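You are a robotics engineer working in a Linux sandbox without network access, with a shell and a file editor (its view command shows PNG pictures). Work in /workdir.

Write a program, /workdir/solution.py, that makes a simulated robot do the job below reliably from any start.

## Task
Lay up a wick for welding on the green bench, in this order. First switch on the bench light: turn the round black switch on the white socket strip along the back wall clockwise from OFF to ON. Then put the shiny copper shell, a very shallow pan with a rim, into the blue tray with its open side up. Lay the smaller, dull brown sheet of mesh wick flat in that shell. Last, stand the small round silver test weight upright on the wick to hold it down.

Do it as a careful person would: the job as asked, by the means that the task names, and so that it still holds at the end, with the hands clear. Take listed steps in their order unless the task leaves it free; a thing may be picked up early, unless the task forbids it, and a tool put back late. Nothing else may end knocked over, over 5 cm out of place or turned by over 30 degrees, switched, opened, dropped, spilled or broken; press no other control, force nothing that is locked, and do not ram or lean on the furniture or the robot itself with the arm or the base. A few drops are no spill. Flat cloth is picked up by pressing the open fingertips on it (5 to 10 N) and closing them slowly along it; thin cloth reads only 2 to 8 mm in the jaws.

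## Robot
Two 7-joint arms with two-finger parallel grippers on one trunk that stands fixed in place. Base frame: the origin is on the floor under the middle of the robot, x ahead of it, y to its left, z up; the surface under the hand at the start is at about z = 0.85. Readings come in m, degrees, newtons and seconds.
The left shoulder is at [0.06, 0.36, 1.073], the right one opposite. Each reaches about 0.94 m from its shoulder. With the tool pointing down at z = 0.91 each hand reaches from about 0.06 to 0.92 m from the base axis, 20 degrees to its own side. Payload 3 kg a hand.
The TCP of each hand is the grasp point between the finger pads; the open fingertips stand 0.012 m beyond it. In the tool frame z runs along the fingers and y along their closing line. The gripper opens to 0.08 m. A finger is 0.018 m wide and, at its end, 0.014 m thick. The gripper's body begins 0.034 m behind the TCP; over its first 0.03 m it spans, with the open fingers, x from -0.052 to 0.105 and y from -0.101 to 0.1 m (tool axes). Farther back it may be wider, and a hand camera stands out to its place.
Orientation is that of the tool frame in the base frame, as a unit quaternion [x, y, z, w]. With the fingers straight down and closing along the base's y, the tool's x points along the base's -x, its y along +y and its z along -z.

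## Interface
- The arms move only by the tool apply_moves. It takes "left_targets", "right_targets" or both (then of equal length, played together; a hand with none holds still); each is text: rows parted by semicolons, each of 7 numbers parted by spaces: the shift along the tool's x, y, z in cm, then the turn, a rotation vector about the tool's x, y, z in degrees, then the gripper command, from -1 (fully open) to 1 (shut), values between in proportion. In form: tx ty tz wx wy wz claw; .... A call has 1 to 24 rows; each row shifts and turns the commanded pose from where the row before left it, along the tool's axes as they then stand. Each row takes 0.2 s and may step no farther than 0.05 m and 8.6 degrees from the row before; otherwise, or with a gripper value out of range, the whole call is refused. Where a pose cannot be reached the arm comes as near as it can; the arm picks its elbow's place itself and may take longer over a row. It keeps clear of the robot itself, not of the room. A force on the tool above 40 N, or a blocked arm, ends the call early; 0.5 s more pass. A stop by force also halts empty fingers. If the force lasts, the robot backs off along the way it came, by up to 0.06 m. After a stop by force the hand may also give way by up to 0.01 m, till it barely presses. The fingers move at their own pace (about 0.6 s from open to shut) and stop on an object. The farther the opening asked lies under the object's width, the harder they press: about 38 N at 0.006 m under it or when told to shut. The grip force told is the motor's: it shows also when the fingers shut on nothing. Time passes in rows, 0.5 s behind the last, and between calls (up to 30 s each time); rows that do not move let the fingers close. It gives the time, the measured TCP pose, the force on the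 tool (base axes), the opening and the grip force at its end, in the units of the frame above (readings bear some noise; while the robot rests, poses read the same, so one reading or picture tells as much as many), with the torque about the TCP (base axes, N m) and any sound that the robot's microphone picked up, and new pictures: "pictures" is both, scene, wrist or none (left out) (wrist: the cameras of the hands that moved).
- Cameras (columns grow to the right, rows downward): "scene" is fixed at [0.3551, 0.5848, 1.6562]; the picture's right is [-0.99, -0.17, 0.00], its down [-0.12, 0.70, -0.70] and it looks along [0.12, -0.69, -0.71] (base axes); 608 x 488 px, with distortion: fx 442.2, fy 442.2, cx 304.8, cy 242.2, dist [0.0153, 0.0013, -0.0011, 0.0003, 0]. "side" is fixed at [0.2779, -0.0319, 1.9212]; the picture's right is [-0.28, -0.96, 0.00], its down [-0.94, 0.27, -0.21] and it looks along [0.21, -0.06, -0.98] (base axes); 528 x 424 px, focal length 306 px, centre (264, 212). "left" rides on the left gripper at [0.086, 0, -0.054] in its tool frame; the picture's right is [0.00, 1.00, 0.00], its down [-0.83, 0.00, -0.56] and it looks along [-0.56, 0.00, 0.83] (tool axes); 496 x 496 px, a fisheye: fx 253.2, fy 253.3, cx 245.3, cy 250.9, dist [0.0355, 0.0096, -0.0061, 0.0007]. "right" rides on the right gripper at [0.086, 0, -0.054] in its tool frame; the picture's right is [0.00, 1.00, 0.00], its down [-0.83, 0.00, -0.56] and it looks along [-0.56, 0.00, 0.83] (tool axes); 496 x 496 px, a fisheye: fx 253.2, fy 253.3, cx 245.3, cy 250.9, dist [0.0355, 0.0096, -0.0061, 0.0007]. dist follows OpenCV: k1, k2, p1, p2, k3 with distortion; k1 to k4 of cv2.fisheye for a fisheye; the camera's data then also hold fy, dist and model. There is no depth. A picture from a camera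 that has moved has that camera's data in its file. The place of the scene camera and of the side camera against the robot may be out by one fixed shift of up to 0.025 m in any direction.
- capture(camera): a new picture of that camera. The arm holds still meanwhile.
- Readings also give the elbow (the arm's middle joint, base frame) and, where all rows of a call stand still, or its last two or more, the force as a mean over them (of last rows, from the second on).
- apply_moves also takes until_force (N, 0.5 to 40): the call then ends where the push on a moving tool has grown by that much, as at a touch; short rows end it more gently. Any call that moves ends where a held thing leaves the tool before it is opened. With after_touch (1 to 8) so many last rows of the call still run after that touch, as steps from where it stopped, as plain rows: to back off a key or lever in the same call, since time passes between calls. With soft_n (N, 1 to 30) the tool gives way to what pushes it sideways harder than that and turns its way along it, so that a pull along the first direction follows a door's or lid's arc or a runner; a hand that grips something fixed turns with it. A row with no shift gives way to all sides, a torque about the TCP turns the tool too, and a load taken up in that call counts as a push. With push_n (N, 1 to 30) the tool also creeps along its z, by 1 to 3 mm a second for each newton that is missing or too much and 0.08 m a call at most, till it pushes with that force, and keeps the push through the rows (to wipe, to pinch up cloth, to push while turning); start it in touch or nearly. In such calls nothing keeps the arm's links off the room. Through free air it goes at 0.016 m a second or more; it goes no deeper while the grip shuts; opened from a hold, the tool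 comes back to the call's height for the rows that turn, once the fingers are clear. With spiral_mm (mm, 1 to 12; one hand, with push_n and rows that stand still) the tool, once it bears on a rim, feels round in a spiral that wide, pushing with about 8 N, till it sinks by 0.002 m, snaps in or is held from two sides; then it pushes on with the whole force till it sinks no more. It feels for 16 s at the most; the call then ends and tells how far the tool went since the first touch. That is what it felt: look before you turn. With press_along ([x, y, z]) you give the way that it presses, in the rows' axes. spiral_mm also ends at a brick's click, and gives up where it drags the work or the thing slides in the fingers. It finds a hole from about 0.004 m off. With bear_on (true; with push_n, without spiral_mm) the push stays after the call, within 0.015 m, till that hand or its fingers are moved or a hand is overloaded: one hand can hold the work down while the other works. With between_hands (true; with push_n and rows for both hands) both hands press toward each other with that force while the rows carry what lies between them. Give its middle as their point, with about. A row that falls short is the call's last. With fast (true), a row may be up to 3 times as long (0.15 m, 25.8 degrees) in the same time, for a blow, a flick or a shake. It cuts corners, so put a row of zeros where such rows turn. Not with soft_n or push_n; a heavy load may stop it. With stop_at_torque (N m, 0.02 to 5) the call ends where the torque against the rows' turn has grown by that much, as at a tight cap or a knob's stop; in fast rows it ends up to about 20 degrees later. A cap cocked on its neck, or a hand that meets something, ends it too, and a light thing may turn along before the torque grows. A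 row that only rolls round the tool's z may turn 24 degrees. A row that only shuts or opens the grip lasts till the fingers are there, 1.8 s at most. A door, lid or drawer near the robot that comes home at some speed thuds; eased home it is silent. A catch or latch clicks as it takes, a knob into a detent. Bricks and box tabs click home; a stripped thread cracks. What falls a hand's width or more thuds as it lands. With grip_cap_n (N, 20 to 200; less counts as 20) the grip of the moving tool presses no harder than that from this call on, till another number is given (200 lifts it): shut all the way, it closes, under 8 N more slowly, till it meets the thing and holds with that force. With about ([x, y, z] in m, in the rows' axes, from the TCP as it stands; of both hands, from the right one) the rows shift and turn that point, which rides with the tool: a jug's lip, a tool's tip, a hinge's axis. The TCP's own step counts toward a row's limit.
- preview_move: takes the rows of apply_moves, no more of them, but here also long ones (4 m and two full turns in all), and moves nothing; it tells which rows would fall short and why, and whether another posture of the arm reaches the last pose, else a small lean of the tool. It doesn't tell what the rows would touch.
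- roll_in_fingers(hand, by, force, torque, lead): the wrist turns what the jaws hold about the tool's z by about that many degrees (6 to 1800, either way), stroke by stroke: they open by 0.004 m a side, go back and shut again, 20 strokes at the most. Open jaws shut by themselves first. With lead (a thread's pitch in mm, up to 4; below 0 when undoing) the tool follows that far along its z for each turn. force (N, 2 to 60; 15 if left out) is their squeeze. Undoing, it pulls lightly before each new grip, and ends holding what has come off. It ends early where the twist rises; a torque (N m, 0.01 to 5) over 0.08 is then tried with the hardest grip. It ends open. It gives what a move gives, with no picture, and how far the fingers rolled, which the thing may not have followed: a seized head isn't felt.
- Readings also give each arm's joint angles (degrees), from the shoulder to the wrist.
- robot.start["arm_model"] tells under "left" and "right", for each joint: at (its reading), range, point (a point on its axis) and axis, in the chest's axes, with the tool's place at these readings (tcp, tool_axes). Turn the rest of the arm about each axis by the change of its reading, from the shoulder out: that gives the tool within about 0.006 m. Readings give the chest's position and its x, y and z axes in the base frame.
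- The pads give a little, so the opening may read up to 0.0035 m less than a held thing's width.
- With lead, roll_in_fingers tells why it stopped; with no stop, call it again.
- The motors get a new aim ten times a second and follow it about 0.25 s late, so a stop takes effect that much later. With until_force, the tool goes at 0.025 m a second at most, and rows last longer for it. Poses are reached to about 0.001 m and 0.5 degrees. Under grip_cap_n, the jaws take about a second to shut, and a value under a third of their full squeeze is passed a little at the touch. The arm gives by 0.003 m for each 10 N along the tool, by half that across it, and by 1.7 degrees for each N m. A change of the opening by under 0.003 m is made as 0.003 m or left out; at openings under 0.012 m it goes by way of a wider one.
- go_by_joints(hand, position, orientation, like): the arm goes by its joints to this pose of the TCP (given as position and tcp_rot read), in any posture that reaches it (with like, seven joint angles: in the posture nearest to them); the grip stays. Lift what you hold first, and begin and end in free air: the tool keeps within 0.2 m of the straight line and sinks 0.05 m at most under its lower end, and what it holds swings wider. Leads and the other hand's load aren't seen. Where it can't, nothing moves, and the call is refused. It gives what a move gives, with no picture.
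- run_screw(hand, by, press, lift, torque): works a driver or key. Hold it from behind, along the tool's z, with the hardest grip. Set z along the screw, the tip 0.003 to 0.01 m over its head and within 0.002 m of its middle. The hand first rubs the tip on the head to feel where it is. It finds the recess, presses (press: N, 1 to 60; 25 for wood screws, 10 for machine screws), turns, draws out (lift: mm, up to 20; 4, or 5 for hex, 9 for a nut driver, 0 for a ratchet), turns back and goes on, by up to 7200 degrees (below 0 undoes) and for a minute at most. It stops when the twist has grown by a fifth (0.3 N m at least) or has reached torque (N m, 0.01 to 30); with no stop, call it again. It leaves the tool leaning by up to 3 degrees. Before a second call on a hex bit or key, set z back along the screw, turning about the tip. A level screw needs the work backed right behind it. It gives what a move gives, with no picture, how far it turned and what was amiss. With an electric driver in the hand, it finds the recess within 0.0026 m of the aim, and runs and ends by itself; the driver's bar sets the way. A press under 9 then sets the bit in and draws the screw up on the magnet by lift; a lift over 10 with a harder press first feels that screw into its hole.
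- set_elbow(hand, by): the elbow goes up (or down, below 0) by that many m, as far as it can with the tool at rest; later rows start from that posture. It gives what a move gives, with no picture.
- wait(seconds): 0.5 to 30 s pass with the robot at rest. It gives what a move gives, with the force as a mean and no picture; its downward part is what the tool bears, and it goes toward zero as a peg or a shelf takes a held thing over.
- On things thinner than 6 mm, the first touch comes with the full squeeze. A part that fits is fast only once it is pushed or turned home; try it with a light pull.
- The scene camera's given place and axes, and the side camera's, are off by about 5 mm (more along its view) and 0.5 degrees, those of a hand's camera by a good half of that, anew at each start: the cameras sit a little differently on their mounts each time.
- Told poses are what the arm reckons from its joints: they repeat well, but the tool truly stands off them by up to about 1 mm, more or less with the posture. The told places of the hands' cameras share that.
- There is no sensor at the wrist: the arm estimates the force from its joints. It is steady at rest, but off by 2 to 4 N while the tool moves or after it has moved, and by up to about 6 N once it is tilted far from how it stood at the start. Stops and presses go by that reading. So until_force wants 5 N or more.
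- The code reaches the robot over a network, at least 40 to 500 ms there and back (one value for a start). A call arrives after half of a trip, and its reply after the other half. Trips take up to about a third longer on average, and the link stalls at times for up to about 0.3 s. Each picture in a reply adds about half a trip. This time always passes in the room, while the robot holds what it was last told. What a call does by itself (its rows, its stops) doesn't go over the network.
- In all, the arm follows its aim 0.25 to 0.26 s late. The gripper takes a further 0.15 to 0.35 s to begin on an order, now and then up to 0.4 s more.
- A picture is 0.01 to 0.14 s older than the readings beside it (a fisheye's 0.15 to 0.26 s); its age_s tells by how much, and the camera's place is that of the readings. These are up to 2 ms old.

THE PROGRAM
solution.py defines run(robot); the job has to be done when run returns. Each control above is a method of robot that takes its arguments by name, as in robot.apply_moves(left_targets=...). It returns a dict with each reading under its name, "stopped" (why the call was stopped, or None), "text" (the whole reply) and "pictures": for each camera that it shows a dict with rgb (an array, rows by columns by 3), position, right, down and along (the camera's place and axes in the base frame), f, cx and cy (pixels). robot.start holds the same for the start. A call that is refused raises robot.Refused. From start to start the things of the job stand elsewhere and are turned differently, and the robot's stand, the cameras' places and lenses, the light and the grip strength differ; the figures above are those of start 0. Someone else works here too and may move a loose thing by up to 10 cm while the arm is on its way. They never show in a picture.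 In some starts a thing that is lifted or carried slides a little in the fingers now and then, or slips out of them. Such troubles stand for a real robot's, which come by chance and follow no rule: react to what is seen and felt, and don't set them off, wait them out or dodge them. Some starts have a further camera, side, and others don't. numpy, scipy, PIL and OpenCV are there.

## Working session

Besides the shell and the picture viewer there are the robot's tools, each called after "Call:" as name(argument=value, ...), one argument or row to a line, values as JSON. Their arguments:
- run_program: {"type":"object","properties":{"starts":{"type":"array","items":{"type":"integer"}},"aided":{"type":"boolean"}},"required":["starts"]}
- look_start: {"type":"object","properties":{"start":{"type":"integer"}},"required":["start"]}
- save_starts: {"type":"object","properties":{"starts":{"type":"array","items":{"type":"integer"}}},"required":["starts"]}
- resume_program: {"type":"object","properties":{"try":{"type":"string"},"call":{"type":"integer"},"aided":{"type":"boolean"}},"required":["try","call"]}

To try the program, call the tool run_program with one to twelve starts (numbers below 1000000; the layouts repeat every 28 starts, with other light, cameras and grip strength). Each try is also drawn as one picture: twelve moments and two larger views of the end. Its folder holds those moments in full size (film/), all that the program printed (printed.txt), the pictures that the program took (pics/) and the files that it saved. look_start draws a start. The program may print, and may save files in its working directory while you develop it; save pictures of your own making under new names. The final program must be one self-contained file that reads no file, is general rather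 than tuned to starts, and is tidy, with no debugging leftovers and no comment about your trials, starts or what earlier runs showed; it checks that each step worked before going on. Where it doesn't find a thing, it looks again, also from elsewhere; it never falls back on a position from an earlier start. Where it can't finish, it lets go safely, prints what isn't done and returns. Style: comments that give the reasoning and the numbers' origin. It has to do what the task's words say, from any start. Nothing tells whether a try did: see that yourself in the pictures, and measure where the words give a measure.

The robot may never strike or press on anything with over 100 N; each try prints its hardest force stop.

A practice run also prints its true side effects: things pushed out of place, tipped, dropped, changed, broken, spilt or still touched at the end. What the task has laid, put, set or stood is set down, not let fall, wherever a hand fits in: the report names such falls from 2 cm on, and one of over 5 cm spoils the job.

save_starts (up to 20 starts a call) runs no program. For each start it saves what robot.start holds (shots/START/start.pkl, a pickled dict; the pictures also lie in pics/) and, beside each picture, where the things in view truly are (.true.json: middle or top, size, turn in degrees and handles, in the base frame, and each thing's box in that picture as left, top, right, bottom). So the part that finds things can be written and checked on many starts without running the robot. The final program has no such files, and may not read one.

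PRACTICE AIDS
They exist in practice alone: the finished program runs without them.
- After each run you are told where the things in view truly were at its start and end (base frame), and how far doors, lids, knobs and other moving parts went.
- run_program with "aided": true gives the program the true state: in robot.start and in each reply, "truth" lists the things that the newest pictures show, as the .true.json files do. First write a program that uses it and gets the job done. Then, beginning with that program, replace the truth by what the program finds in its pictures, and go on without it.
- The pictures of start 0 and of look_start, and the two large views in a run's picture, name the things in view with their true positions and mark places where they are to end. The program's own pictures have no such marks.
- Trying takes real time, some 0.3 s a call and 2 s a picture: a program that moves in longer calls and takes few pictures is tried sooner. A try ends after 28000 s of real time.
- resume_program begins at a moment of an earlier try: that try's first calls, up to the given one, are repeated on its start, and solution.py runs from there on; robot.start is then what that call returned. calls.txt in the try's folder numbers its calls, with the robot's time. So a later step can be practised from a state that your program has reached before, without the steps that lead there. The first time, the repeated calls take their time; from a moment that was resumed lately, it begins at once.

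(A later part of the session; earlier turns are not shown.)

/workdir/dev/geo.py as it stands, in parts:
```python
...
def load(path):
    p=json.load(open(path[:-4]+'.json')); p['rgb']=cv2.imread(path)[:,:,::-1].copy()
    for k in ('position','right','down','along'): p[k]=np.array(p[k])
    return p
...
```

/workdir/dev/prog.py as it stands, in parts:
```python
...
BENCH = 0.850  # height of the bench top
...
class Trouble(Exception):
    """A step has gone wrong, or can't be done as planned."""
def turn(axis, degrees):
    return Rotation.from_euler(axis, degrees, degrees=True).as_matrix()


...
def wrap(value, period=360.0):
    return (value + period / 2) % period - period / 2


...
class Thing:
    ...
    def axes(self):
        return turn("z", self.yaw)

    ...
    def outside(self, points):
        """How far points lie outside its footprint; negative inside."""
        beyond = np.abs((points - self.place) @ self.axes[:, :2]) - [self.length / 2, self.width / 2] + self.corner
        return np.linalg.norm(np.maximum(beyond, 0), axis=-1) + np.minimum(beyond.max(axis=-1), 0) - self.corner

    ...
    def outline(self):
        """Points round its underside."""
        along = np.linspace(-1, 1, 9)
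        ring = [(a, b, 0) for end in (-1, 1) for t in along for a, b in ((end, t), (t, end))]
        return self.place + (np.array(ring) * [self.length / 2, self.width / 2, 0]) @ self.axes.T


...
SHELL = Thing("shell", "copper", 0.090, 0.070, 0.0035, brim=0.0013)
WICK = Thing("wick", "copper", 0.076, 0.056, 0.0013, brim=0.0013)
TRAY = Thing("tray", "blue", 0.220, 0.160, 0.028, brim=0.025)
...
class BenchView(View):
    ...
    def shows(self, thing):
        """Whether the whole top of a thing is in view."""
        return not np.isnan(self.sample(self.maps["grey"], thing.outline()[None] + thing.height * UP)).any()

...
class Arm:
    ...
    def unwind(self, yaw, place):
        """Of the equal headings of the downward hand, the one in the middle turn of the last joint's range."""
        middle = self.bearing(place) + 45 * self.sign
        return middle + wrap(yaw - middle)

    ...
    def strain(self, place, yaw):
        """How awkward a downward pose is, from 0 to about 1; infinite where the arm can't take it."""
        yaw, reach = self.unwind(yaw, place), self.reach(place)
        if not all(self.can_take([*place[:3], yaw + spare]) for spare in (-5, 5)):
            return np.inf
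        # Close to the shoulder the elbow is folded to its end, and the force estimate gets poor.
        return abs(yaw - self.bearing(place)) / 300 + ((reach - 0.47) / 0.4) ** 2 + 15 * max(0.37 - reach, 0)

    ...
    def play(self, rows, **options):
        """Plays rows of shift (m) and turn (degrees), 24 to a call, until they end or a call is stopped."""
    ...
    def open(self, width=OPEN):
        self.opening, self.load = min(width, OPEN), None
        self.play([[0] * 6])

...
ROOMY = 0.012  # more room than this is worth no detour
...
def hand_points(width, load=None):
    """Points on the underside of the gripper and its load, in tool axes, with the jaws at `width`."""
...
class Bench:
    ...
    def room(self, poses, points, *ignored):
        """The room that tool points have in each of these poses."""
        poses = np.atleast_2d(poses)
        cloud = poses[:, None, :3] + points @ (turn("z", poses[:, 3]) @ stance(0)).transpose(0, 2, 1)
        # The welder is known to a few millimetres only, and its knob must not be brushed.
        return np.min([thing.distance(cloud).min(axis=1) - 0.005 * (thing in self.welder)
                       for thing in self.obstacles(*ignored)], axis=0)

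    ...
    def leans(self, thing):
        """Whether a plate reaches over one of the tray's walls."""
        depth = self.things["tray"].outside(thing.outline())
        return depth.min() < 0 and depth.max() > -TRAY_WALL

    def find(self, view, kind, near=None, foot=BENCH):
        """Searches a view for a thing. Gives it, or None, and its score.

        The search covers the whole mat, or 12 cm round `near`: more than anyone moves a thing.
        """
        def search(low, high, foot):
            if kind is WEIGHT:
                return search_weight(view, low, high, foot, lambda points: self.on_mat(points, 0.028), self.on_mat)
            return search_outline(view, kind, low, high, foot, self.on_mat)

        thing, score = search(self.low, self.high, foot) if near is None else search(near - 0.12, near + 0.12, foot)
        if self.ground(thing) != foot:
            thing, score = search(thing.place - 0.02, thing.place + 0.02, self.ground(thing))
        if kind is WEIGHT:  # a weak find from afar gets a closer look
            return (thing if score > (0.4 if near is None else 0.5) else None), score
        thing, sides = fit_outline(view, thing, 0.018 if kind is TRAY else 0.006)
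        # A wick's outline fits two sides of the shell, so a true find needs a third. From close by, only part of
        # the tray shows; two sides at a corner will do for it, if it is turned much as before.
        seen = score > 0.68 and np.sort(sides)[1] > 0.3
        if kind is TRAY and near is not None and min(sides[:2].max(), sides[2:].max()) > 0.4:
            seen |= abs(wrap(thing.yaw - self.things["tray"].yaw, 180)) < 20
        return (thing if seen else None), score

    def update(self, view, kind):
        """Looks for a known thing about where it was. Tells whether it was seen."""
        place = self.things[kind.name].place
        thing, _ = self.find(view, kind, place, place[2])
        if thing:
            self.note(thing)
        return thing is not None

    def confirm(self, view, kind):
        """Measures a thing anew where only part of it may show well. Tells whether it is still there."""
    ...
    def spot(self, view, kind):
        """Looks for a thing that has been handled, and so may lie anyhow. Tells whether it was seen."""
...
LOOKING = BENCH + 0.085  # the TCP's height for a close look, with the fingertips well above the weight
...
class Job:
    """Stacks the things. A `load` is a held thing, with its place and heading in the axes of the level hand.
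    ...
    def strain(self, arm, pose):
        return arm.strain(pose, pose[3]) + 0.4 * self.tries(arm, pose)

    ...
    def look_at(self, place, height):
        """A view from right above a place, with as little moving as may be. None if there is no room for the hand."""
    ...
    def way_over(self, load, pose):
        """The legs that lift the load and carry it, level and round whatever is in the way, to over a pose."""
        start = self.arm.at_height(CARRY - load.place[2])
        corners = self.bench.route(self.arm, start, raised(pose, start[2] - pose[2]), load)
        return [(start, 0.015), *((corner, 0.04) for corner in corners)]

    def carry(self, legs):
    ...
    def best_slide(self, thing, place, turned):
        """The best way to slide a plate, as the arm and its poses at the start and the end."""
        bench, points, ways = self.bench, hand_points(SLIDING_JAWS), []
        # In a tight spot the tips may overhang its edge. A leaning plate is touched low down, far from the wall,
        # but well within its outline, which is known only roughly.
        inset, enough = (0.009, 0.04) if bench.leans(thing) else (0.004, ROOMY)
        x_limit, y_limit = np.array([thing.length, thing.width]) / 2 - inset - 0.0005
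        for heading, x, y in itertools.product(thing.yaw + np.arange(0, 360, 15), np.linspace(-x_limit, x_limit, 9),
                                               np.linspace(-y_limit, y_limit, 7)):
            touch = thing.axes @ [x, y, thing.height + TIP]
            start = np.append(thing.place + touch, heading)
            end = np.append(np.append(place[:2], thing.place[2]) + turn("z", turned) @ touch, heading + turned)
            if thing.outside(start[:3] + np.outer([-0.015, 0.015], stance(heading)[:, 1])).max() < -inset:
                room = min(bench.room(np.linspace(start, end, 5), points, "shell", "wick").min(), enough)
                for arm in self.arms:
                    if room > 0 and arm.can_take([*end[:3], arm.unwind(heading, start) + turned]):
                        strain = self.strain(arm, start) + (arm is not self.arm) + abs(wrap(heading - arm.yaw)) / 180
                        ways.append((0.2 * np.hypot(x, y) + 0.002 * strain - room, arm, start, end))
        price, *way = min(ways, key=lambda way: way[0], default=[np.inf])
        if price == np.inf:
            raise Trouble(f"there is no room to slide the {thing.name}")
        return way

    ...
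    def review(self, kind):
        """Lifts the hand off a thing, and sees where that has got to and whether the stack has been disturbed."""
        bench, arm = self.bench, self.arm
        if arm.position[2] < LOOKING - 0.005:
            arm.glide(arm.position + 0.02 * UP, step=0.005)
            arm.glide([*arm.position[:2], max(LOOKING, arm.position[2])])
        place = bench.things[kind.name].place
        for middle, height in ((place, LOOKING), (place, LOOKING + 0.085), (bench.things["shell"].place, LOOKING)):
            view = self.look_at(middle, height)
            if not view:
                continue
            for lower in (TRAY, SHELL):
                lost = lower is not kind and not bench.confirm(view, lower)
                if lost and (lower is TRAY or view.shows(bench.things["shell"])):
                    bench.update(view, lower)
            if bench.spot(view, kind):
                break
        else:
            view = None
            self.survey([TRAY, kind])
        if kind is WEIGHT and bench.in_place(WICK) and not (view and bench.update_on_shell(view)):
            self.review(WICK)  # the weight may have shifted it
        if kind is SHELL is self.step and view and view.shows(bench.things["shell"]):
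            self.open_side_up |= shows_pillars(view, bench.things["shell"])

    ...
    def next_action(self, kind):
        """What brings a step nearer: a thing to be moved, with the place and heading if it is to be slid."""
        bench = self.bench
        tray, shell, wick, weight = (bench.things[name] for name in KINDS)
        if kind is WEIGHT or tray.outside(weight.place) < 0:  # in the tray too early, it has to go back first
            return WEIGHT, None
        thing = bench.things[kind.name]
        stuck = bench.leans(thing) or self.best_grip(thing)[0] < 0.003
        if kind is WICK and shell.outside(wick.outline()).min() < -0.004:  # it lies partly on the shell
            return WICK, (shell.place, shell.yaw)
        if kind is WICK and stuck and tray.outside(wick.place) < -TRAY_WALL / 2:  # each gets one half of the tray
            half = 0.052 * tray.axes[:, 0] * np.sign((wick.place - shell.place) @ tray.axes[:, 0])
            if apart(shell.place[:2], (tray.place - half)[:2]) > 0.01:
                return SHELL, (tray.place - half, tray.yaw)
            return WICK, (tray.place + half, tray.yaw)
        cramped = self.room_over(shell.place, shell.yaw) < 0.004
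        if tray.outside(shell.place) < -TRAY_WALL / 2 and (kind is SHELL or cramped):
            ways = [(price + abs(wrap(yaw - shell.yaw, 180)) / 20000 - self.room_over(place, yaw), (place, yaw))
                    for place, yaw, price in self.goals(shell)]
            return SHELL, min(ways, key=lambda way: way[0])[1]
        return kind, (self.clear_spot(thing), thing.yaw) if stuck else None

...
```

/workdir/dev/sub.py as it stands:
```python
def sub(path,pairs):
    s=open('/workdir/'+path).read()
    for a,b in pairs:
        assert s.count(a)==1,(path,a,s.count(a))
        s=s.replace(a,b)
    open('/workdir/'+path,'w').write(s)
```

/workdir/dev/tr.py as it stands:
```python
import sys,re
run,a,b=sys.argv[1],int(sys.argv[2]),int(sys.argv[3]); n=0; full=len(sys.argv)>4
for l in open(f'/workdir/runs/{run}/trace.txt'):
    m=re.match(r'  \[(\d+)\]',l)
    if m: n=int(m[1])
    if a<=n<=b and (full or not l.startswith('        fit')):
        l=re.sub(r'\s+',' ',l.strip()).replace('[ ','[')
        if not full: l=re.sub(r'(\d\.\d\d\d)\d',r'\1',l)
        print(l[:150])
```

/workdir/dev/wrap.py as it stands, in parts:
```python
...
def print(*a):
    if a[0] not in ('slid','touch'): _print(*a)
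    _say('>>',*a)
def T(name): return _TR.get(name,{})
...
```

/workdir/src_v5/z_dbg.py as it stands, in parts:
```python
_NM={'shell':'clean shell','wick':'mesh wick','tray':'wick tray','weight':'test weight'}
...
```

```bash
cd /workdir; cat dev/moved.py; python dev/tr.py 032_start2894 162 225 | cut -c1-150 | sed 's/q\[[^]]*\]//; s/stopped in row/S/' | head -90
```

```text
import pickle,sys,numpy as np
L=pickle.load(open(sys.argv[1]+'/log.pkl','rb')); name=sys.argv[2] if len(sys.argv)>2 else 'wick tray'
last=None
for i,e in enumerate(L):
    t=e['known'].get(name)
    if t is None: continue
    if last is not None and (np.linalg.norm(np.subtract(t['centre'],last['centre']))>0.0025 or abs(t['yaw']-last['yaw'])>2): 
        print(i,{k:v for k,v in e['kw'].items() if 'targets' not in k},np.round(np.subtract(t['centre'],last['centre'])*1000),t['yaw']-last['yaw'],e['stopped'])
    elif e['stopped'] and 'push' not in str(e['stopped']) and 'touch' not in str(e['stopped']): print('  ',i,str(e['stopped'])[:100])
    last=t
[162] 342 apply l [0.563 0.065 0.934] F[0 2 1] w0.079 
[163] 343 apply l [0.563 0.065 0.934] F[0 2 1] w0.079 
confirm tray True err [-1.3 -1.1] z0.0 y0.0 tilt0
confirm shell True err [-1.7 -1.7] z0.0 y-0.1 tilt0
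find wick 0.54
update_on_shell True [2. 1. 3.5] err [-0.8 -0.5] z0.5 y0.9 tilt0
next_action ##### step weight: weight None
[164] 346 apply l [0.563 0.064 1.100] F[1 2 -1] w0.079 
[165] 348 go_by r [0.31 -0.540 1.22 ] F[-2 -1 0] w0.079 
[166] 350 go_by l [0.397 0.264 1.119] F[2 1 0] w0.079 
[167] 352 apply l [0.396 0.264 0.970] F[0 2 0] w0.042 
[168] 353 apply l [0.397 0.264 0.970] F[0 2 0] w0.042 
find weight 0.74 [0.399 0.266 0.85 ] 0.0 err [-2.8 0.4] z0.0 y66.0 tilt0
[169] 354 apply l [0.399 0.266 0.970] F[0 2 0] w0.042 
[170] 356 apply l [0.399 0.266 0.909] F[1 0 1] w0.042 
[171] 357 apply l [0.399 0.266 0.909] F[1 0 1] w0.042 
confirm weight True err [-1.8 0.4] z0.0 y66.0 tilt0
[172] 358 apply l [0.4 0.266 0.909] F[1 1 1] w0.042 
[173] 360 apply l [0.400 0.266 0.87 ] F[3 1 2] w0.042 
[174] 362 apply l [0.400 0.266 0.870] F[3 1 2] w0.029 
[175] 364 apply l [0.448 0.243 0.909] F[1 2 2] w0.016  S 6 (left hand): the held thing left the tool; the commande
[176] 366 apply l [0.448 0.243 0.91 ] F[1 2 2] w0.038 
>> With the weight: the weight slipped out of the fingers
[177] 368 apply l [0.447 0.243 0.93 ] F[1 2 -2] w0.038 
[178] 368 apply l [0.447 0.243 0.934] F[1 2 -3] w0.038 
[179] 370 apply l [0.500 0.213 0.934] F[0 1 1] w0.079 
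[180] 371 apply l [0.500 0.213 0.934] F[0 1 1] w0.079 
confirm tray True err [1. -0.9] z0.0 y0.1 tilt0
confirm shell True err [-1.2 -0.6] z0.0 y0.4 tilt0
find weight 0.92 [0.401 0.268 0.85 ] 0.0 err [-1. -0.4] z0.0 y84.0 tilt0
update_on_shell False
[181] 374 apply l [0.500 0.213 1.100] F[1 2 -1] w0.079 
[182] 375 go_by r [0.309 -0.540 1.22 ] F[-1 -2 -1] w0.079 
[183] 377 go_by l [0.546 0.012 1.120] F[0 -1 1] w0.079 
[184] 380 apply l [0.546 0.010 0.934] F[1 3 1] w0.079 
[185] 381 apply l [0.546 0.010 0.934] F[1 3 1] w0.079 
confirm tray True err [-1.4 -1.4] z0.0 y-0.0 tilt0
confirm shell True err [-2.3 -0.9] z0.0 y0.1 tilt0
find wick 0.55
update_on_shell True [2. 1.5 3.5] err [-1.4 -0.3] z0.5 y1.1 tilt0
next_action ##### step weight: weight None
[186] 385 apply l [0.546 0.01 1.099] F[-1 1 -1] w0.079 
[187] 386 go_by r [0.31 -0.540 1.22 ] F[-2 0 0] w0.079 
[188] 389 go_by l [0.400 0.269 1.119] F[2 1 3] w0.079 
[189] 390 apply l [0.402 0.268 0.970] F[-2 1 3] w0.042 
[190] 392 apply l [0.402 0.268 0.970] F[-2 1 3] w0.042 
find weight 0.73 [0.4 0.268 0.85 ] 0.0 err [-2. -0.4] z0.0 y84.0 tilt0
[191] 393 apply l [0.399 0.268 0.970] F[-1 1 2] w0.042 
[192] 394 apply l [0.399 0.268 0.91 ] F[-2 0 3] w0.042 
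[193] 395 apply l [0.399 0.268 0.909] F[-2 0 2] w0.042 
confirm weight True err [-2. -0.4] z0.0 y84.0 tilt0
[194] 398 apply l [0.400 0.268 0.87 ] F[0 2 1] w0.042 
[195] 400 apply l [0.400 0.268 0.87 ] F[0 3 1] w0.029 
[196] 403 apply l [0.511 0.160 0.912] F[2 1 2] w0.017  S 12 (left hand): the force on the tool passed its limit at 
[197] 404 apply l [0.511 0.16 0.910] F[2 2 2] w0.038 
>> With the weight: the weight slipped out of the fingers
[198] 406 apply l [0.511 0.160 0.931] F[1 2 0] w0.038 
[199] 407 apply l [0.512 0.160 0.934] F[2 2 0] w0.038 
[200] 409 apply l [0.569 0.172 0.935] F[1 1 -1] w0.079 
[201] 410 apply l [0.569 0.172 0.935] F[1 1 -1] w0.079 
confirm tray False err [18.6 17.6] z0.0 y-10.0 tilt0
find tray 0.39 [0.479 0.042 0.85 ] 95.7 err [-0.4 -0.8] z0.0 y0.7 tilt0
confirm shell False err [13.7 13.1] z0.0 y-8.9 tilt0
find weight 0.84 [0.482 0.194 0.85 ] 0.0 err [-1.9 -0.8] z0.0 y-51.0 tilt0
update_on_shell False
[202] 413 apply l [0.562 0.065 0.933] F[1 0 -1] w0.079 
[203] 415 apply l [0.561 0.063 0.933] F[1 1 0] w0.079 
confirm tray True err [-1.8 -1.5] z0.0 y0.7 tilt0
confirm shell False err [13.7 13.1] z0.0 y-8.9 tilt0
find shell 0.98 [0.489 0.039 0.854 ] 4.8 err [-1.3 -1.7] z0.0 y-0.2 tilt0
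find wick 0.54
update_on_shell True [-2.1 -1.4 3.5] err [-2.2 -1.3] z0.5 y-1.2 tilt0
next_action ##### step weight: weight None
[204] 418 apply l [0.561 0.064 1.099] F[2 0 2] w0.079 
[205] 420 go_by r [0.310 -0.540 1.22 ] F[-1 -1 0] w0.079 
[206] 422 go_by l [0.481 0.194 1.120] F[0 1 2] w0.079 
[207] 425 apply l [0.481 0.194 0.970] F[1 2 2] w0.042 
[208] 426 apply l [0.481 0.194 0.970] F[1 3 1] w0.042 
find weight 0.74 [0.482 0.196 0.85 ] 0.0 err [-1.9 1.2] z0.0 y-51.0 tilt0
[209] 427 apply l [0.482 0.195 0.970] F[1 2 1] w0.042 
[210] 428 apply l [0.482 0.196 0.908] F[0 2 3] w0.042 
[211] 430 apply l [0.482 0.196 0.909] F[0 2 3] w0.042 
confirm weight True err [-0.9 0.2] z0.0 y-51.0 tilt0
[212] 431 apply l [0.482 0.195 0.909] F[0 2 2] w0.042 
[213] 433 apply l [0.483 0.195 0.870] F[-1 2 1] w0.042 
[214] 435 apply l [0.483 0.195 0.870] F[0 3 2] w0.029 
[215] 438 apply l [0.490 0.038 0.910] F[1 4 -2] w0.029 
[216] 439 apply l [0.490 0.038 0.910] F[1 4 -2] w0.029 
confirm shell True err [-1.1 -0.3] z0.0 y0.2 tilt0
aim [-0.1 0. -20. ]
```

```bash
cd /workdir; cat > dev/t76.py <<'E'
import pickle,glob,numpy as np,collections
out=[]
for run in sorted(glob.glob('/workdir/runs/0[123]*_start*')):
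    try: L=pickle.load(open(run+'/log.pkl','rb'))
    except Exception: continue
    if int(run.split('/')[-1][:3])<18: continue
    for i,e in enumerate(L[1:],1):
        for s in('left','right'):
            p=L[i-1]
            if s+'_targets' in e['kw'] and 0.026<p[s+'_gripper_width']<0.031 and p[s+'_gripper_force']>30 and p[s+'_position'][2]<0.95:
                n=e['kw'][s+'_targets'].count(';')+1
                w=e['known'].get('test weight')
                moved=np.linalg.norm(np.subtract(e[s+'_position'],p[s+'_position'])[:2])
                if e[s+'_gripper_width']<0.026: 
                    nx=[x['known'].get('test weight') for x in L[i+1:i+8]][-1]
                    print(run[-13:],i,'lost',round(e[s+'_gripper_width'],4),round(e[s+'_gripper_force']),str(e['stopped'])[:62],'moved',round(moved,2),'tilt',nx['tilt'])
                elif n==1 and e['kw'].get('pictures') and w: out.append(round((e[s+'_position'][2]-w['foot_top_z'][0])*1000-20))
print(collections.Counter(out))
E
python dev/t76.py
```

```text
s/026_start14 279 lost 0.017 0 stopped in row 10 (left hand): the held thing left the tool; t moved 0.18 tilt 90
s/026_start19 200 lost 0.0173 0 stopped in row 6 (left hand): the held thing left the tool; th moved 0.03 tilt 0
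ns/026_start8 113 lost 0.0161 0 stopped in row 8 (right hand): the held thing left the tool; t moved 0.05 tilt 8
027_start2808 147 lost 0.017 0 stopped in row 6 (left hand): the held thing left the tool; th moved 0.04 tilt 0
028_start2816 127 lost 0.0169 0 stopped in row 5 (right hand): the held thing left the tool; t moved 0.0 tilt 0
029_start2826 172 lost 0.0167 0 stopped in row 4 (right hand): the held thing left the tool; t moved 0.0 tilt 0
030_start2878 146 lost 0.0168 0 stopped in row 12 (right hand): the held thing left the tool;  moved 0.19 tilt 0
030_start2878 164 lost 0.017 0 stopped in row 11 (left hand): the held thing left the tool; t moved 0.18 tilt 0
Counter({0: 23, 1: 10, -1: 3})
```

```bash
cd /workdir; sed -i "s/_gripper_force'\]>30/_gripper_force']>12/; s/<18: continue/<12: continue/" dev/t76.py; python dev/t76.py; python - <<'E'
import pickle
L=pickle.load(open('/workdir/runs/032_start2894/log.pkl','rb'))
for i in(174,175,195,196,197):
    e=L[i]; print(i,e['left_gripper_force'],e['left_gripper_width'],e.get('text','')[:600] if i==196 else '', e['stopped'])
print(L[196]['kw'])
E
```

```text
s/015_start11 97 lost 0.017 0 stopped in row 5 (left hand): the held thing left the tool; th moved 0.0 tilt 0
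s/026_start14 279 lost 0.017 0 stopped in row 10 (left hand): the held thing left the tool; t moved 0.18 tilt 90
s/026_start19 200 lost 0.0173 0 stopped in row 6 (left hand): the held thing left the tool; th moved 0.03 tilt 0
ns/026_start8 113 lost 0.0161 0 stopped in row 8 (right hand): the held thing left the tool; t moved 0.05 tilt 8
027_start2808 147 lost 0.017 0 stopped in row 6 (left hand): the held thing left the tool; th moved 0.04 tilt 0
028_start2815 81 lost 0.017 0 stopped in row 6 (left hand): the held thing left the tool; th moved 0.04 tilt 0
028_start2816 127 lost 0.0169 0 stopped in row 5 (right hand): the held thing left the tool; t moved 0.0 tilt 0
029_start2826 172 lost 0.0167 0 stopped in row 4 (right hand): the held thing left the tool; t moved 0.0 tilt 0
030_start2878 146 lost 0.0168 0 stopped in row 12 (right hand): the held thing left the tool;  moved 0.19 tilt 0
030_start2878 164 lost 0.017 0 stopped in row 11 (left hand): the held thing left the tool; t moved 0.18 tilt 0
032_start2894 175 lost 0.0165 0 stopped in row 6 (left hand): the held thing left the tool; th moved 0.05 tilt 0
032_start2894 196 lost 0.0174 0 stopped in row 12 (left hand): the force on the tool passed it moved 0.16 tilt 0
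Counter({0: 41, 1: 15, -1: 4})
174 21.8 0.0299  None
175 0.2 0.0165  stopped in row 6 (left hand): the held thing left the tool; the commanded pose is now the measured one
195 22.1 0.0296  None
196 0.4 0.0174 clock: 402.8
left_position: [0.5117, 0.1602, 0.9121]
left_tcp_rot: [0.032, 0.999, 0.01, -0.001]
left_ft_force: [2.0, 1.2, 1.5]
left_moment: [-0.21, 0.08, -0.01]
left_gripper_width: 0.0174
left_gripper_force: 0.4
left_joint angles: [18.4, 5.6, 5.6, 137.9, -2.6, 37.0, 22.4]
left_elbow: [0.1641, 0.317, 1.379]
right_position: [0.3103, -0.5403, 1.22]
right_tcp_rot: [0.175, 0.985, 0.001, -0.001]
right_ft_force: [-2.4, -2.6, -1.1]
right_moment: [0.32, -0.33, 0.03]
right_gripper_width: 0.0798
right_gripper_force: 0.1
right_joint angles: [-34.3, -45.0, -1.0, 136.5, -0.6, 88.7, -14.8]
right_elbow: [-0.0 stopped in row 12 (left hand): the force on the tool passed its limit at 40 N (the readings are from after the stop); the commanded pose is now the measured one
197 0.1 0.0386  None
{'left_targets': '-0.0153 -0.0061 -1.3333 -0.0381 0.0764 0.1146 0.5750; -0.0135 -0.0051 -1.3333 -0.0381 0.0764 0.1146 0.5750; -0.0118 -0.0042 -1.3333 -0.0381 0.0764 0.1146 0.5750; 0.0000 0.0000 0.0000 0.0000 0.0000 0.0000 0.5750; -2.8439 -1.4658 0.0000 0.0000 0.0000 0.0000 0.5750; -2.8439 -1.4658 0.0000 0.0000 0.0000 0.0000 0.5750; -2.8439 -1.4658 0.0000 0.0000 0.0000 0.0000 0.5750; -2.8439 -1.4658 0.0000 0.0000 0.0000 0.0000 0.5750; 0.0000 0.0000 0.0000 0.0000 0.0000 3.7602 0.5750; -0.0389 -3.8910 0.0000 0.0000 0.0000 0.0000 0.5750; -0.0389 -3.8910 0.0000 0.0000 0.0000 0.0000 0.5750; -0.0389 -3.8910 0.0000 0.0000 0.0000 0.0000 0.5750; -0.0389 -3.8910 0.0000 0.0000 0.0000 0.0000 0.5750'}
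```

```bash
cd /workdir; cat > dev/t77.py <<'E'
import pickle,glob,numpy as np,sys
from prog import turn
for run in sorted(glob.glob('/workdir/runs/0*_start*')):
    if int(run.split('/')[-1][:3])<int(sys.argv[1]): continue
    try: L=pickle.load(open(run+'/log.pkl','rb'))
    except Exception: continue
    for i,e in enumerate(L[1:],1):
        if e['kw'].get('push_n') and not L[i-1]['kw'].get('push_n'):
            s='left' if 'left_targets' in e['kw'] else 'right'; p=L[i-1]; pos=np.array(p[s+'_position'])
            if pos[2]>0.92: continue
            k=i
            while k<len(L)-1 and not (L[k]['kw'].get('pictures')): k+=1
            K0,K1=p['known'],L[k]['known']
            n=min(('clean shell','mesh wick'),key=lambda n:np.hypot(*(np.array(K0[n]['centre'])-pos)[:2])-0.02*(K0[n]['tilt']>8))
            a,b,t0,t1=K0[n],K1[n],K0['wick tray'],K1['wick tray']
            if a['tilt']<8: continue
            loc=(np.array(a['centre'])-t0['centre'])@turn('z',t0['yaw']); inside=abs(loc[0])<.107 and abs(loc[1])<.077
            j=i+1 if L[i+1]['kw'].get('push_n') else i
            print(run[-13:],i,n[-5:],'IN ' if inside else 'OUT','tilt',a['tilt'],'->',b['tilt'],'tip h',round((pos[2]-.012-(.854 if inside else .85))*1000),'hand',round(np.hypot(*(np.array(L[j][s+'_position'])-pos)[:2])*1000),'plate',round(np.hypot(*np.subtract(a['centre'],b['centre'])[:2])*1000),'tray',round(np.hypot(*np.subtract(t0['centre'],t1['centre'])[:2])*1000))
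E
cd dev; python t77.py 12 | sort -k4,4 -k6,6n
```

```text
030_start2877 84 shell IN  tilt 9 -> 0 tip h 17 hand 85 plate 39 tray 0
029_start2825 101  wick IN  tilt 15 -> 0 tip h 16 hand 67 plate 30 tray 0
ns/021_start6 106  wick IN  tilt 15 -> 0 tip h 20 hand 43 plate 19 tray 0
030_start2877 133  wick IN  tilt 16 -> 21 tip h 18 hand 50 plate 1 tray 0
032_start2881 60 shell IN  tilt 16 -> 0 tip h 20 hand 41 plate 28 tray 0
032_start2882 161  wick IN  tilt 16 -> 0 tip h 19 hand 35 plate 22 tray 0
032_start2894 148  wick IN  tilt 16 -> 0 tip h 17 hand 38 plate 23 tray 4
ns/021_start9 63 shell IN  tilt 16 -> 0 tip h 20 hand 70 plate 13 tray 0
s/021_start20 100 shell IN  tilt 16 -> 1 tip h 22 hand 79 plate 41 tray 1
030_start2878 56 shell IN  tilt 17 -> 0 tip h 22 hand 49 plate 17 tray 2
032_start2882 150  wick IN  tilt 17 -> 16 tip h 19 hand 7 plate 3 tray 0
ns/021_start9 112  wick IN  tilt 17 -> 0 tip h 19 hand 45 plate 12 tray 0
029_start2819 157  wick IN  tilt 18 -> 0 tip h 17 hand 63 plate 32 tray 1
032_start2856 144  wick IN  tilt 18 -> 0 tip h 17 hand 40 plate 23 tray 0
032_start2894 136  wick IN  tilt 18 -> 16 tip h 17 hand 41 plate 4 tray 0
ns/021_start6 57 shell IN  tilt 18 -> 0 tip h 18 hand 85 plate 52 tray 0
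ns/021_start7 55 shell IN  tilt 20 -> 0 tip h 21 hand 84 plate 50 tray 0
032_start2866 109  wick IN  tilt 21 -> 0 tip h 18 hand 41 plate 26 tray 0
032_start2866 76 shell IN  tilt 21 -> 0 tip h 15 hand 39 plate 32 tray 0
032_start2894 88 shell IN  tilt 21 -> 0 tip h 14 hand 39 plate 25 tray 0
030_start2881 234  wick IN  tilt 22 -> 4 tip h 24 hand 75 plate 56 tray 31
032_start2858 149  wick IN  tilt 24 -> 0 tip h 15 hand 41 plate 29 tray 0
030_start2877 119  wick IN  tilt 27 -> 15 tip h 18 hand 60 plate 17 tray 0
032_start2881 129  wick IN  tilt 27 -> 0 tip h 11 hand 39 plate 23 tray 0
ns/021_start7 87  wick IN  tilt 28 -> 27 tip h 10 hand 60 plate 1 tray 0
030_start2881 165  wick IN  tilt 30 -> 29 tip h 14 hand 78 plate 34 tray 31
032_start2881 117  wick IN  tilt 30 -> 27 tip h 11 hand 40 plate 8 tray 1
030_start2881 188  wick IN  tilt 46 -> 35 tip h 18 hand 73 plate 35 tray 26
030_start2881 223  wick IN  tilt 46 -> 36 tip h 17 hand 68 plate 13 tray 6
032_start2882 57 shell OUT tilt 19 -> 0 tip h 23 hand 29 plate 15 tray 0
029_start2822 54 shell OUT tilt 20 -> 18 tip h 21 hand 31 plate 8 tray 0
s/021_start20 70 shell OUT tilt 22 -> 0 tip h 28 hand 70 plate 62 tray 4
s/021_start20 226  wick OUT tilt 23 -> 0 tip h 13 hand 49 plate 22 tray 0
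032_start2856 75 shell OUT tilt 25 -> 0 tip h 19 hand 37 plate 19 tray 1
```

```bash
cd /workdir; cat > /tmp/e.py <<'E'
import sys; sys.path.insert(0,'dev')
from sub import sub
sub('src/h_job.py',[('''        # In a tight spot the tips may overhang its edge. A leaning plate is touched low down, far from the wall,
        # but well within its outline, which is known only roughly.
        inset, enough = (0.009, 0.04) if bench.leans(thing) else (0.004, ROOMY)
''','''        tray, leans = bench.things["tray"], bench.leans(thing)
        # In a tight spot the tips may overhang its edge, but the outline of a leaning plate is too rough for that.
        inset, enough = (0.009, 0.006) if leans else (0.004, ROOMY)
'''),
('''                room = min(bench.room(np.linspace(start, end, 5), points, "shell", "wick").min(), enough)
''','''                room = min(bench.room(np.linspace(start, end, 5), points, "shell", "wick").min(), enough)
                # Leaning inside the tray, it follows the tips best if they are near the wall. Leaning outside, it
                # would push the tray if they were. So the touch is as far out from the tray's middle as may be.
                price = 0.2 * np.hypot(x, y) - room - 0.6 * leans * tray.outside(start[:3])
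'''),
('''                        ways.append((0.2 * np.hypot(x, y) + 0.002 * strain - room, arm, start, end))
''','''                        ways.append((price + 0.002 * strain, arm, start, end))
'''),
('''        return [(start, 0.015), *((corner, 0.04) for corner in corners)]
''','''        step = 0.02 if load.name == "weight" else 0.04  # should the weight slip, it mustn't be driven into the tray
        return [(start, 0.015), *((corner, step) for corner in corners)]
'''),
('''shell.outside(wick.outline()).min() < -0.004:''','''shell.outside(wick.outline()).min() < -0.008:'''),
('''        for middle, height in ((place, LOOKING), (place, LOOKING + 0.085), (bench.things["shell"].place, LOOKING)):
            view = self.look_at(middle, height)
            if not view:
                continue
            for lower in (TRAY, SHELL):
                lost = lower is not kind and not bench.confirm(view, lower)
                if lost and (lower is TRAY or view.shows(bench.things["shell"])):
                    bench.update(view, lower)
            if bench.spot(view, kind):
                break
''','''        shell = bench.things["shell"]
        for middle, height in ((place, LOOKING), (place, LOOKING + 0.085), (shell.place, LOOKING)):
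            view = self.look_at(middle, height)
            if not view:
                continue
            if not bench.confirm(view, TRAY):
                bench.update(view, TRAY)
            if kind is not SHELL and not bench.confirm(view, SHELL):
                if view.shows(shell):
                    bench.update(view, SHELL)
                elif shell.outside(place) < 0.06 and middle is place:  # it may have been pushed
                    continue
            if bench.spot(view, kind):
                break
''')])
sub('src/g_bench.py',[('''        # A wick's outline fits two sides of the shell, so a true find needs a third. From close by, only part of
        # the tray shows; two sides at a corner will do for it, if it is turned much as before.
        seen = score > 0.68 and np.sort(sides)[1] > 0.3
        if kind is TRAY and near is not None and min(sides[:2].max(), sides[2:].max()) > 0.4:
            seen |= abs(wrap(thing.yaw - self.things["tray"].yaw, 180)) < 20
''','''        # A wick's outline fits two sides of the shell, so a true find needs a third.
        seen = score > 0.68 and np.sort(sides)[1] > 0.3
        # The tray is often partly out of view, and the shell in it partly under the wick. For these, two sides at
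        # a corner will do, if they run much as before.
        partly = kind is TRAY or kind is SHELL and foot > BENCH and score > 0.6 and view.shows(thing)
        if partly and near is not None and min(sides[:2].max(), sides[2:].max()) > 0.4:
            seen |= abs(wrap(thing.yaw - self.things[kind.name].yaw, 180)) < 20
''')])
E
python /tmp/e.py; cat > dev/x_lean2.py <<'E'
# practice only: lay the wick steeply against the inside of the tray's wall
_N=[4]
_carry=Job.carry; _rng=None
def _c(self,legs):
    global _rng
    arm=self.arm; k=arm.load
    _rng=_rng or np.random.default_rng(int(abs(arm.position[0])*1e6))
    if k is None or k.name!='wick' or _N[0]<=0 or len(legs)<3: return _carry(self,legs)
    tray=self.bench.things['tray']; sh=self.bench.things['shell']
    for _ in range(300):
        x,y=_rng.uniform(-0.05,0.05),_rng.choice([-1,1])*_rng.uniform(0.052,0.064)
        p=tray.place+tray.axes@[x,y,0]; p[2]=legs[0][0][2]
        yaw=tray.yaw+_rng.choice([0,180])+_rng.normal(0,8)
        if sh.outside(replace(WICK,place=p,yaw=yaw).outline()).min()<-0.002: continue
        pose=np.append(p,arm.unwind(yaw,p))
        if arm.strain(p,yaw)<1.5 and self.bench.room(pose,hand_points(0.07,k),'wick')[0]>0.006: break
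    else: return _carry(self,legs)
    _N[0]-=1
    _carry(self,self.way_over(k,pose))
    arm.open(k.span+0.01); arm.play([[0]*6]*2)
    t=T(_NM[k.name]); _print('DROP',((np.array(t['centre'])-tray.place)@tray.axes*1000).round(),'tilt',t['tilt'],'call',len(_LOG))
    raise Trouble('dropped')
Job.carry=_c
E
sh dev/build.sh "src/z_dbg.py dev/x_lean2.py"; awk 'length>120' dev/prog.py
```

```text
(no output)
```

Call:
run_program(
  starts=[2881,2859,2860],
  aided=true,
)

```text
start 2881: the program ran to its end; ended at 411 s after 238 calls; force stops 0; side effects: none; picture: runs/033_start2881/film.png
truly, at the start (base frame, m): wick bench light switch middle [0.929, 0.03, 1.05], turned to 0.0 degrees (shut 0.0, open 90.0); clean shell middle [0.416, -0.172, 0.852], turned 177.0 degrees; wick tray top [0.384, 0.094, 0.854], turned 18.0 degrees; mesh wick middle [0.264, 0.271, 0.851], turned -42.0 degrees; test weight middle [0.469, 0.293, 0.872], turned -76.0 degrees; spot welder power switch middle [0.548, -0.17, 0.91], turned to 0.0 degrees (shut 0.0, open 90.0); spot welder ram middle [0.635, -0.4, 1.049], slid to -0.0 (shut 0.0, open 0.04); spot welder lever middle [0.674, -0.451, 1.172], turned to -0.0 degrees (shut 0.0, open 75.0)
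truly, at the end (base frame, m): wick bench light switch middle [0.929, 0.03, 1.05], turned to 90.0 degrees (shut 0.0, open 90.0); clean shell middle [0.407, 0.085, 0.856], turned -160.0 degrees; wick tray top [0.385, 0.094, 0.854], turned 18.0 degrees; mesh wick middle [0.405, 0.085, 0.858], turned -160.0 degrees; test weight middle [0.407, 0.084, 0.881], turned -71.0 degrees; wick tray middle [0.385, 0.094, 0.864], turned 18.0 degrees; spot welder power switch middle [0.548, -0.17, 0.91], turned to 0.0 degrees (shut 0.0, open 90.0); hand brush middle [0.29, -0.761, 0.889], turned 90.0 degrees; spot welder lever middle [0.674, -0.451, 1.172], turned to -0.0 degrees (shut 0.0, open 75.0); spot welder ram middle [0.635, -0.4, 1.049], slid to -0.0 (shut 0.0, open 0.04); powder spoon middle [0.39, -0.68, 0.857], turned -10.0 degrees; powder cup middle [0.43, -0.77, 0.888], turned 90.0 degrees
truly, parts that move: wick bench light switch turns from 0 (shut) to 90 (open) degrees: 0 at the start, 0 to 90 on the way, 90 at the end; spot welder power switch turns from 0 (shut) to 90 (open) degrees: 0 at the start, 0 to 0 on the way, 0 at the end; spot welder ram slides from 0 (shut) to 40 (open) mm: -0 at the start, -0 to -0 on the way, -0 at the end; spot welder lever turns from 0 (shut) to 75 (open) degrees: -0 at the start, -0 to -0 on the way, -0 at the end; wick bench shells drawer slides from 0 (shut) to 384 (open) mm: 0 at the start, 0 to 0 on the way, 0 at the end; wick bench powder drawer slides from 0 (shut) to 384 (open) mm: 0 at the start, 0 to 0 on the way, 0 at the end
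With the wick: the wick slipped out of the fingers
With the wick: the jaws didn't close on the wick
On the way to a close look: the right hand didn't get where it was sent: None
On the way to a close look: the right hand didn't get where it was sent: None
DROP [-53.  51.   7.] tilt 5 call 128
With the wick: dropped
With the weight: the shell isn't where it was seen
END wick [ 1.9 -0.7  2. ] yaw 0 tilt 0 | weight [-1.5  1.6 23. ] tilt 0 | shell [ 18. -15.  -8.] 0
Done: the light switched on, the shell in the tray, the wick in the shell, the weight upright on the wick

start 2859: the program ran to its end; ended at 1189 s after 666 calls; force stops 1, the hardest at 40 N; side effects: wick tray was pushed out of place; picture: runs/033_start2859/film.png
truly, at the start (base frame, m): wick bench light switch middle [0.929, 0.03, 1.05], turned to 0.0 degrees (shut 0.0, open 90.0); clean shell middle [0.272, -0.128, 0.852], turned -73.0 degrees; wick tray top [0.505, 0.053, 0.854], turned -169.0 degrees; mesh wick middle [0.398, 0.278, 0.851], turned -86.0 degrees; test weight middle [0.266, 0.095, 0.872], turned -140.0 degrees; spot welder power switch middle [0.548, -0.17, 0.91], turned to 0.0 degrees (shut 0.0, open 90.0); spot welder ram middle [0.635, -0.4, 1.049], slid to -0.0 (shut 0.0, open 0.04); spot welder lever middle [0.673, -0.451, 1.172], turned to -0.0 degrees (shut 0.0, open 75.0); wick tray middle [0.505, 0.053, 0.864], turned -169.0 degrees; powder can middle [0.764, -0.149, 1.574], turned -88.0 degrees
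truly, at the end (base frame, m): wick bench light switch middle [0.929, 0.03, 1.05], turned to 90.0 degrees (shut 0.0, open 90.0); clean shell middle [0.489, 0.029, 0.856], turned 17.0 degrees; wick tray top [0.443, 0.013, 0.854], turned -162.0 degrees; mesh wick middle [0.392, -0.003, 0.855], turned 18.0 degrees; test weight middle [0.266, 0.095, 0.872], turned -140.0 degrees; wick tray middle [0.443, 0.013, 0.864], turned -162.0 degrees; spot welder power switch middle [0.548, -0.17, 0.91], turned to 0.0 degrees (shut 0.0, open 90.0); contact thermometer middle [0.375, 0.814, 0.862], turned 70.0 degrees
truly, parts that move: wick bench light switch turns from 0 (shut) to 90 (open) degrees: 0 at the start, 0 to 90 on the way, 90 at the end; spot welder power switch turns from 0 (shut) to 90 (open) degrees: 0 at the start, 0 to 0 on the way, 0 at the end; spot welder ram slides from 0 (shut) to 40 (open) mm: -0 at the start, -0 to -0 on the way, -0 at the end; spot welder lever turns from 0 (shut) to 75 (open) degrees: -0 at the start, -0 to -0 on the way, -0 at the end
With the shell: the shell slipped out of the fingers
With the shell: the shell slipped out of the fingers
With the shell: the shell slipped out of the fingers
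DROP [-46. -58.  18.] tilt 29 call 136
With the wick: dropped
With the wick: the wick isn't under the fingertips
With the wick: the wick isn't under the fingertips
With the wick: the wick isn't under the fingertips
With the wick: the wick isn't under the fingertips
With the wick: the wick isn't under the fingertips
With the wick: the wick isn't under the fingertips
With the wick: the wick isn't under the fingertips
With the wick: the wick isn't under the fingertips
With the wick: the wick isn't under the fingertips
With the wick: the jaws didn't close on the wick
With the wick: the jaws didn't close on the wick
With the wick: the wick slipped out of the fingers
END wick [-102.1   -2.2   -1. ] yaw 1 tilt 0 | weight [-91.8 130.6  17. ] tilt 0 | shell [-49.  -1.  -8.] 0
Giving up: too many tries have gone wrong
Not done: the wick in the shell, the weight upright on the wick

start 2860: the program ran to its end; ended at 190 s after 109 calls; force stops 0; side effects: none; picture: runs/033_start2860/film.png
truly, at the start (base frame, m): wick bench light switch middle [0.929, 0.03, 1.05], turned to 0.0 degrees (shut 0.0, open 90.0); clean shell middle [0.427, -0.253, 0.852], turned 73.0 degrees; wick tray top [0.501, 0.073, 0.854], turned -65.0 degrees; mesh wick middle [0.28, 0.131, 0.851], turned -72.0 degrees; test weight middle [0.473, 0.249, 0.872], turned 20.0 degrees; spot welder ram middle [0.635, -0.4, 1.049], slid to -0.0 (shut 0.0, open 0.04); spot welder lever middle [0.674, -0.451, 1.172], turned to -0.0 degrees (shut 0.0, open 75.0); spot welder power switch middle [0.548, -0.17, 0.91], turned to 0.0 degrees (shut 0.0, open 90.0); wick tray middle [0.501, 0.073, 0.864], turned -65.0 degrees; powder can middle [0.764, -0.149, 1.574], turned -88.0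 degrees
truly, at the end (base frame, m): wick bench light switch middle [0.929, 0.03, 1.05], turned to 90.0 degrees (shut 0.0, open 90.0); clean shell middle [0.501, 0.073, 0.856], turned 25.0 degrees; wick tray top [0.501, 0.073, 0.854], turned -65.0 degrees; mesh wick middle [0.5, 0.073, 0.858], turned -155.0 degrees; test weight middle [0.5, 0.072, 0.881], turned -22.0 degrees; wick tray middle [0.501, 0.073, 0.864], turned -65.0 degrees; spot welder power switch middle [0.548, -0.17, 0.91], turned to 0.0 degrees (shut 0.0, open 90.0); hand brush middle [0.29, -0.761, 0.889], turned 90.0 degrees; spot welder lever middle [0.674, -0.451, 1.172], turned to -0.0 degrees (shut 0.0, open 75.0); spot welder ram middle [0.635, -0.4, 1.049], slid to -0.0 (shut 0.0, open 0.04); powder spoon middle [0.39, -0.68, 0.857], turned -10.0 degrees; powder cup middle [0.43, -0.77, 0.888], turned 90.0 degrees
truly, parts that move: wick bench light switch turns from 0 (shut) to 90 (open) degrees: 0 at the start, 0 to 90 on the way, 90 at the end; spot welder ram slides from 0 (shut) to 40 (open) mm: -0 at the start, -0 to -0 on the way, -0 at the end; spot welder lever turns from 0 (shut) to 75 (open) degrees: -0 at the start, -0 to -0 on the way, -0 at the end; spot welder power switch turns from 0 (shut) to 90 (open) degrees: 0 at the start, 0 to 0 on the way, 0 at the end; wick bench shells drawer slides from 0 (shut) to 384 (open) mm: 0 at the start, 0 to 0 on the way, 0 at the end
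With the weight: the weight slipped out of the fingers
END wick [-0.9  0.4  2. ] yaw 0 tilt 0 | weight [-0.4 -0.9 23. ] tilt 0 | shell [ 0.  0. -8.] 0
Done: the light switched on, the shell in the tray, the wick in the shell, the weight upright on the wick
```

```bash
cd /workdir; python dev/moved.py runs/033_start2859 | grep -v stopped | cut -c1-60 | tr '\n' ';'; echo; python dev/tr.py 033_start2859 136 700 | grep -v "^\[" | grep "####\|>>" | sed 's/next_action ##### //; s/np.float64//; s/array//' | cut -c1-90 | uniq -c | head -70
```

```text
186 {'push_n': 4} [-26.  -8.   0.] 3.0 None;292 {'push_n': 4} [-8. -3.  0.] 0.0 None;334 {'push_n': 4} [-8. -3.  0.] 0.0 None;374 {'push_n': 4} [-5. -2.  0.] 0.0 None;458 {'push_n': 4} [-4. -1.  0.] 0.0 None;498 {'push_n': 4} [-8. -3.  0.] 0.0 None;538 {'push_n': 4} [-6. -2.  0.] 0.0 None;
      1 >> With the wick: dropped
      1 step wick: shell (([0.555, 0.062, 0.85 ]), (10.81143674085016))
      1 step wick: wick (([0.453, 0.042, 0.85 ]), (10.68540454843492))
      1 step wick: wick (([0.457, 0.028, 0.85 ]), (14.09714220971604))
      1 step wick: shell (([0.488, 0.036, 0.854 ]), (14.09102181767235))
      1 step wick: shell (([0.531, 0.047, 0.85 ]), (16.31413480156055))
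      1 step wick: wick (([0.432, 0.018, 0.85 ]), (16.35950855475902))
      1 >> With the wick: the wick isn't under the fingertips
      1 step wick: wick (([0.432, 0.017, 0.85 ]), (16.3568262750166))
      1 >> With the wick: the wick isn't under the fingertips
      1 step wick: wick (([0.432, 0.017, 0.85 ]), (16.41222462697816))
      1 >> With the wick: the wick isn't under the fingertips
      1 step wick: wick (([0.432, 0.017, 0.85 ]), (16.3265595848765))
      1 >> With the wick: the wick isn't under the fingertips
      1 step wick: wick (([0.432, 0.017 , 0.85 ]), (16.65317589851017))
      1 >> With the wick: the wick isn't under the fingertips
      1 step wick: wick (([0.432, 0.017 , 0.85 ]), (16.64138043343815))
      1 >> With the wick: the wick isn't under the fingertips
      1 step wick: wick (([0.432, 0.017, 0.85 ]), (16.64368700805113))
      1 step wick: shell (([0.482, 0.033 , 0.854 ]), (16.9273381428377))
      1 step wick: shell (([0.524, 0.045 , 0.85 ]), (16.98131526985908))
      1 step wick: wick (([0.425 , 0.014, 0.85 ]), (16.94259622022003))
      1 step wick: shell (([0.474, 0.029, 0.854 ]), (17.27269089124282))
      1 step wick: shell (([0.516 , 0.041, 0.85 ]), (17.00441830818926))
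      1 step wick: wick (([0.416, 0.011, 0.85 ]), (17.0739235857136))
      1 step wick: shell (([0.466, 0.026, 0.854 ]), (17.2745053166033))
      1 step wick: shell (([0.512, 0.040, 0.85 ]), (17.1127205327169))
      1 step wick: wick (([0.412, 0.009, 0.85 ]), (17.1495327278078))
      1 step wick: shell (([0.462, 0.024, 0.854 ]), (17.3146843396377))
      1 step wick: shell (([0.509, 0.039, 0.85 ]), (17.10741226174644))
      1 step wick: wick (([0.410, 0.008, 0.85 ]), (17.1547269598372))
      1 step wick: shell (([0.46 , 0.024, 0.854 ]), (17.44025197607678))
      1 step wick: shell (([0.504, 0.037 , 0.85 ]), (16.93592352945907))
      1 step wick: wick (([0.406, 0.007, 0.85 ]), (17.1132622550619))
      1 step wick: shell (([0.455, 0.022, 0.854 ]), (17.3449945393567))
      1 step wick: shell (([0.497, 0.035 , 0.85 ]), (17.2487514852337))
      1 step wick: wick (([0.398, 0.004, 0.85 ]), (17.3312694963161))
      1 step wick: shell (([0.448, 0.020, 0.854 ]), (17.53847591493635))
      1 step wick: shell (([0.490, 0.032, 0.85 ]), (17.18668334142374))
      1 step wick: wick (([0.391 , 0.001, 0.85 ]), (17.27208517575637))
      1 >> With the wick: the wick isn't under the fingertips
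      1 step wick: wick (([0.391 , 0.001, 0.85 ]), (17.2730677111198))
      1 >> With the wick: the wick isn't under the fingertips
      1 step wick: wick (([0.391, 0.001, 0.85 ]), (17.25154104930043))
      1 >> With the wick: the wick isn't under the fingertips
      1 step wick: wick (([0.391 , 0.001, 0.85 ]), (17.25359594020895))
      1 step wick: wick None
      1 >> With the wick: the jaws didn't close on the wick
      1 step wick: wick None
      1 >> With the wick: the jaws didn't close on the wick
      1 step wick: wick None
      1 >> With the wick: the wick slipped out of the fingers
      1 >> Giving up: too many tries have gone wrong
      1 >> Not done: the wick in the shell, the weight upright on the wick
```

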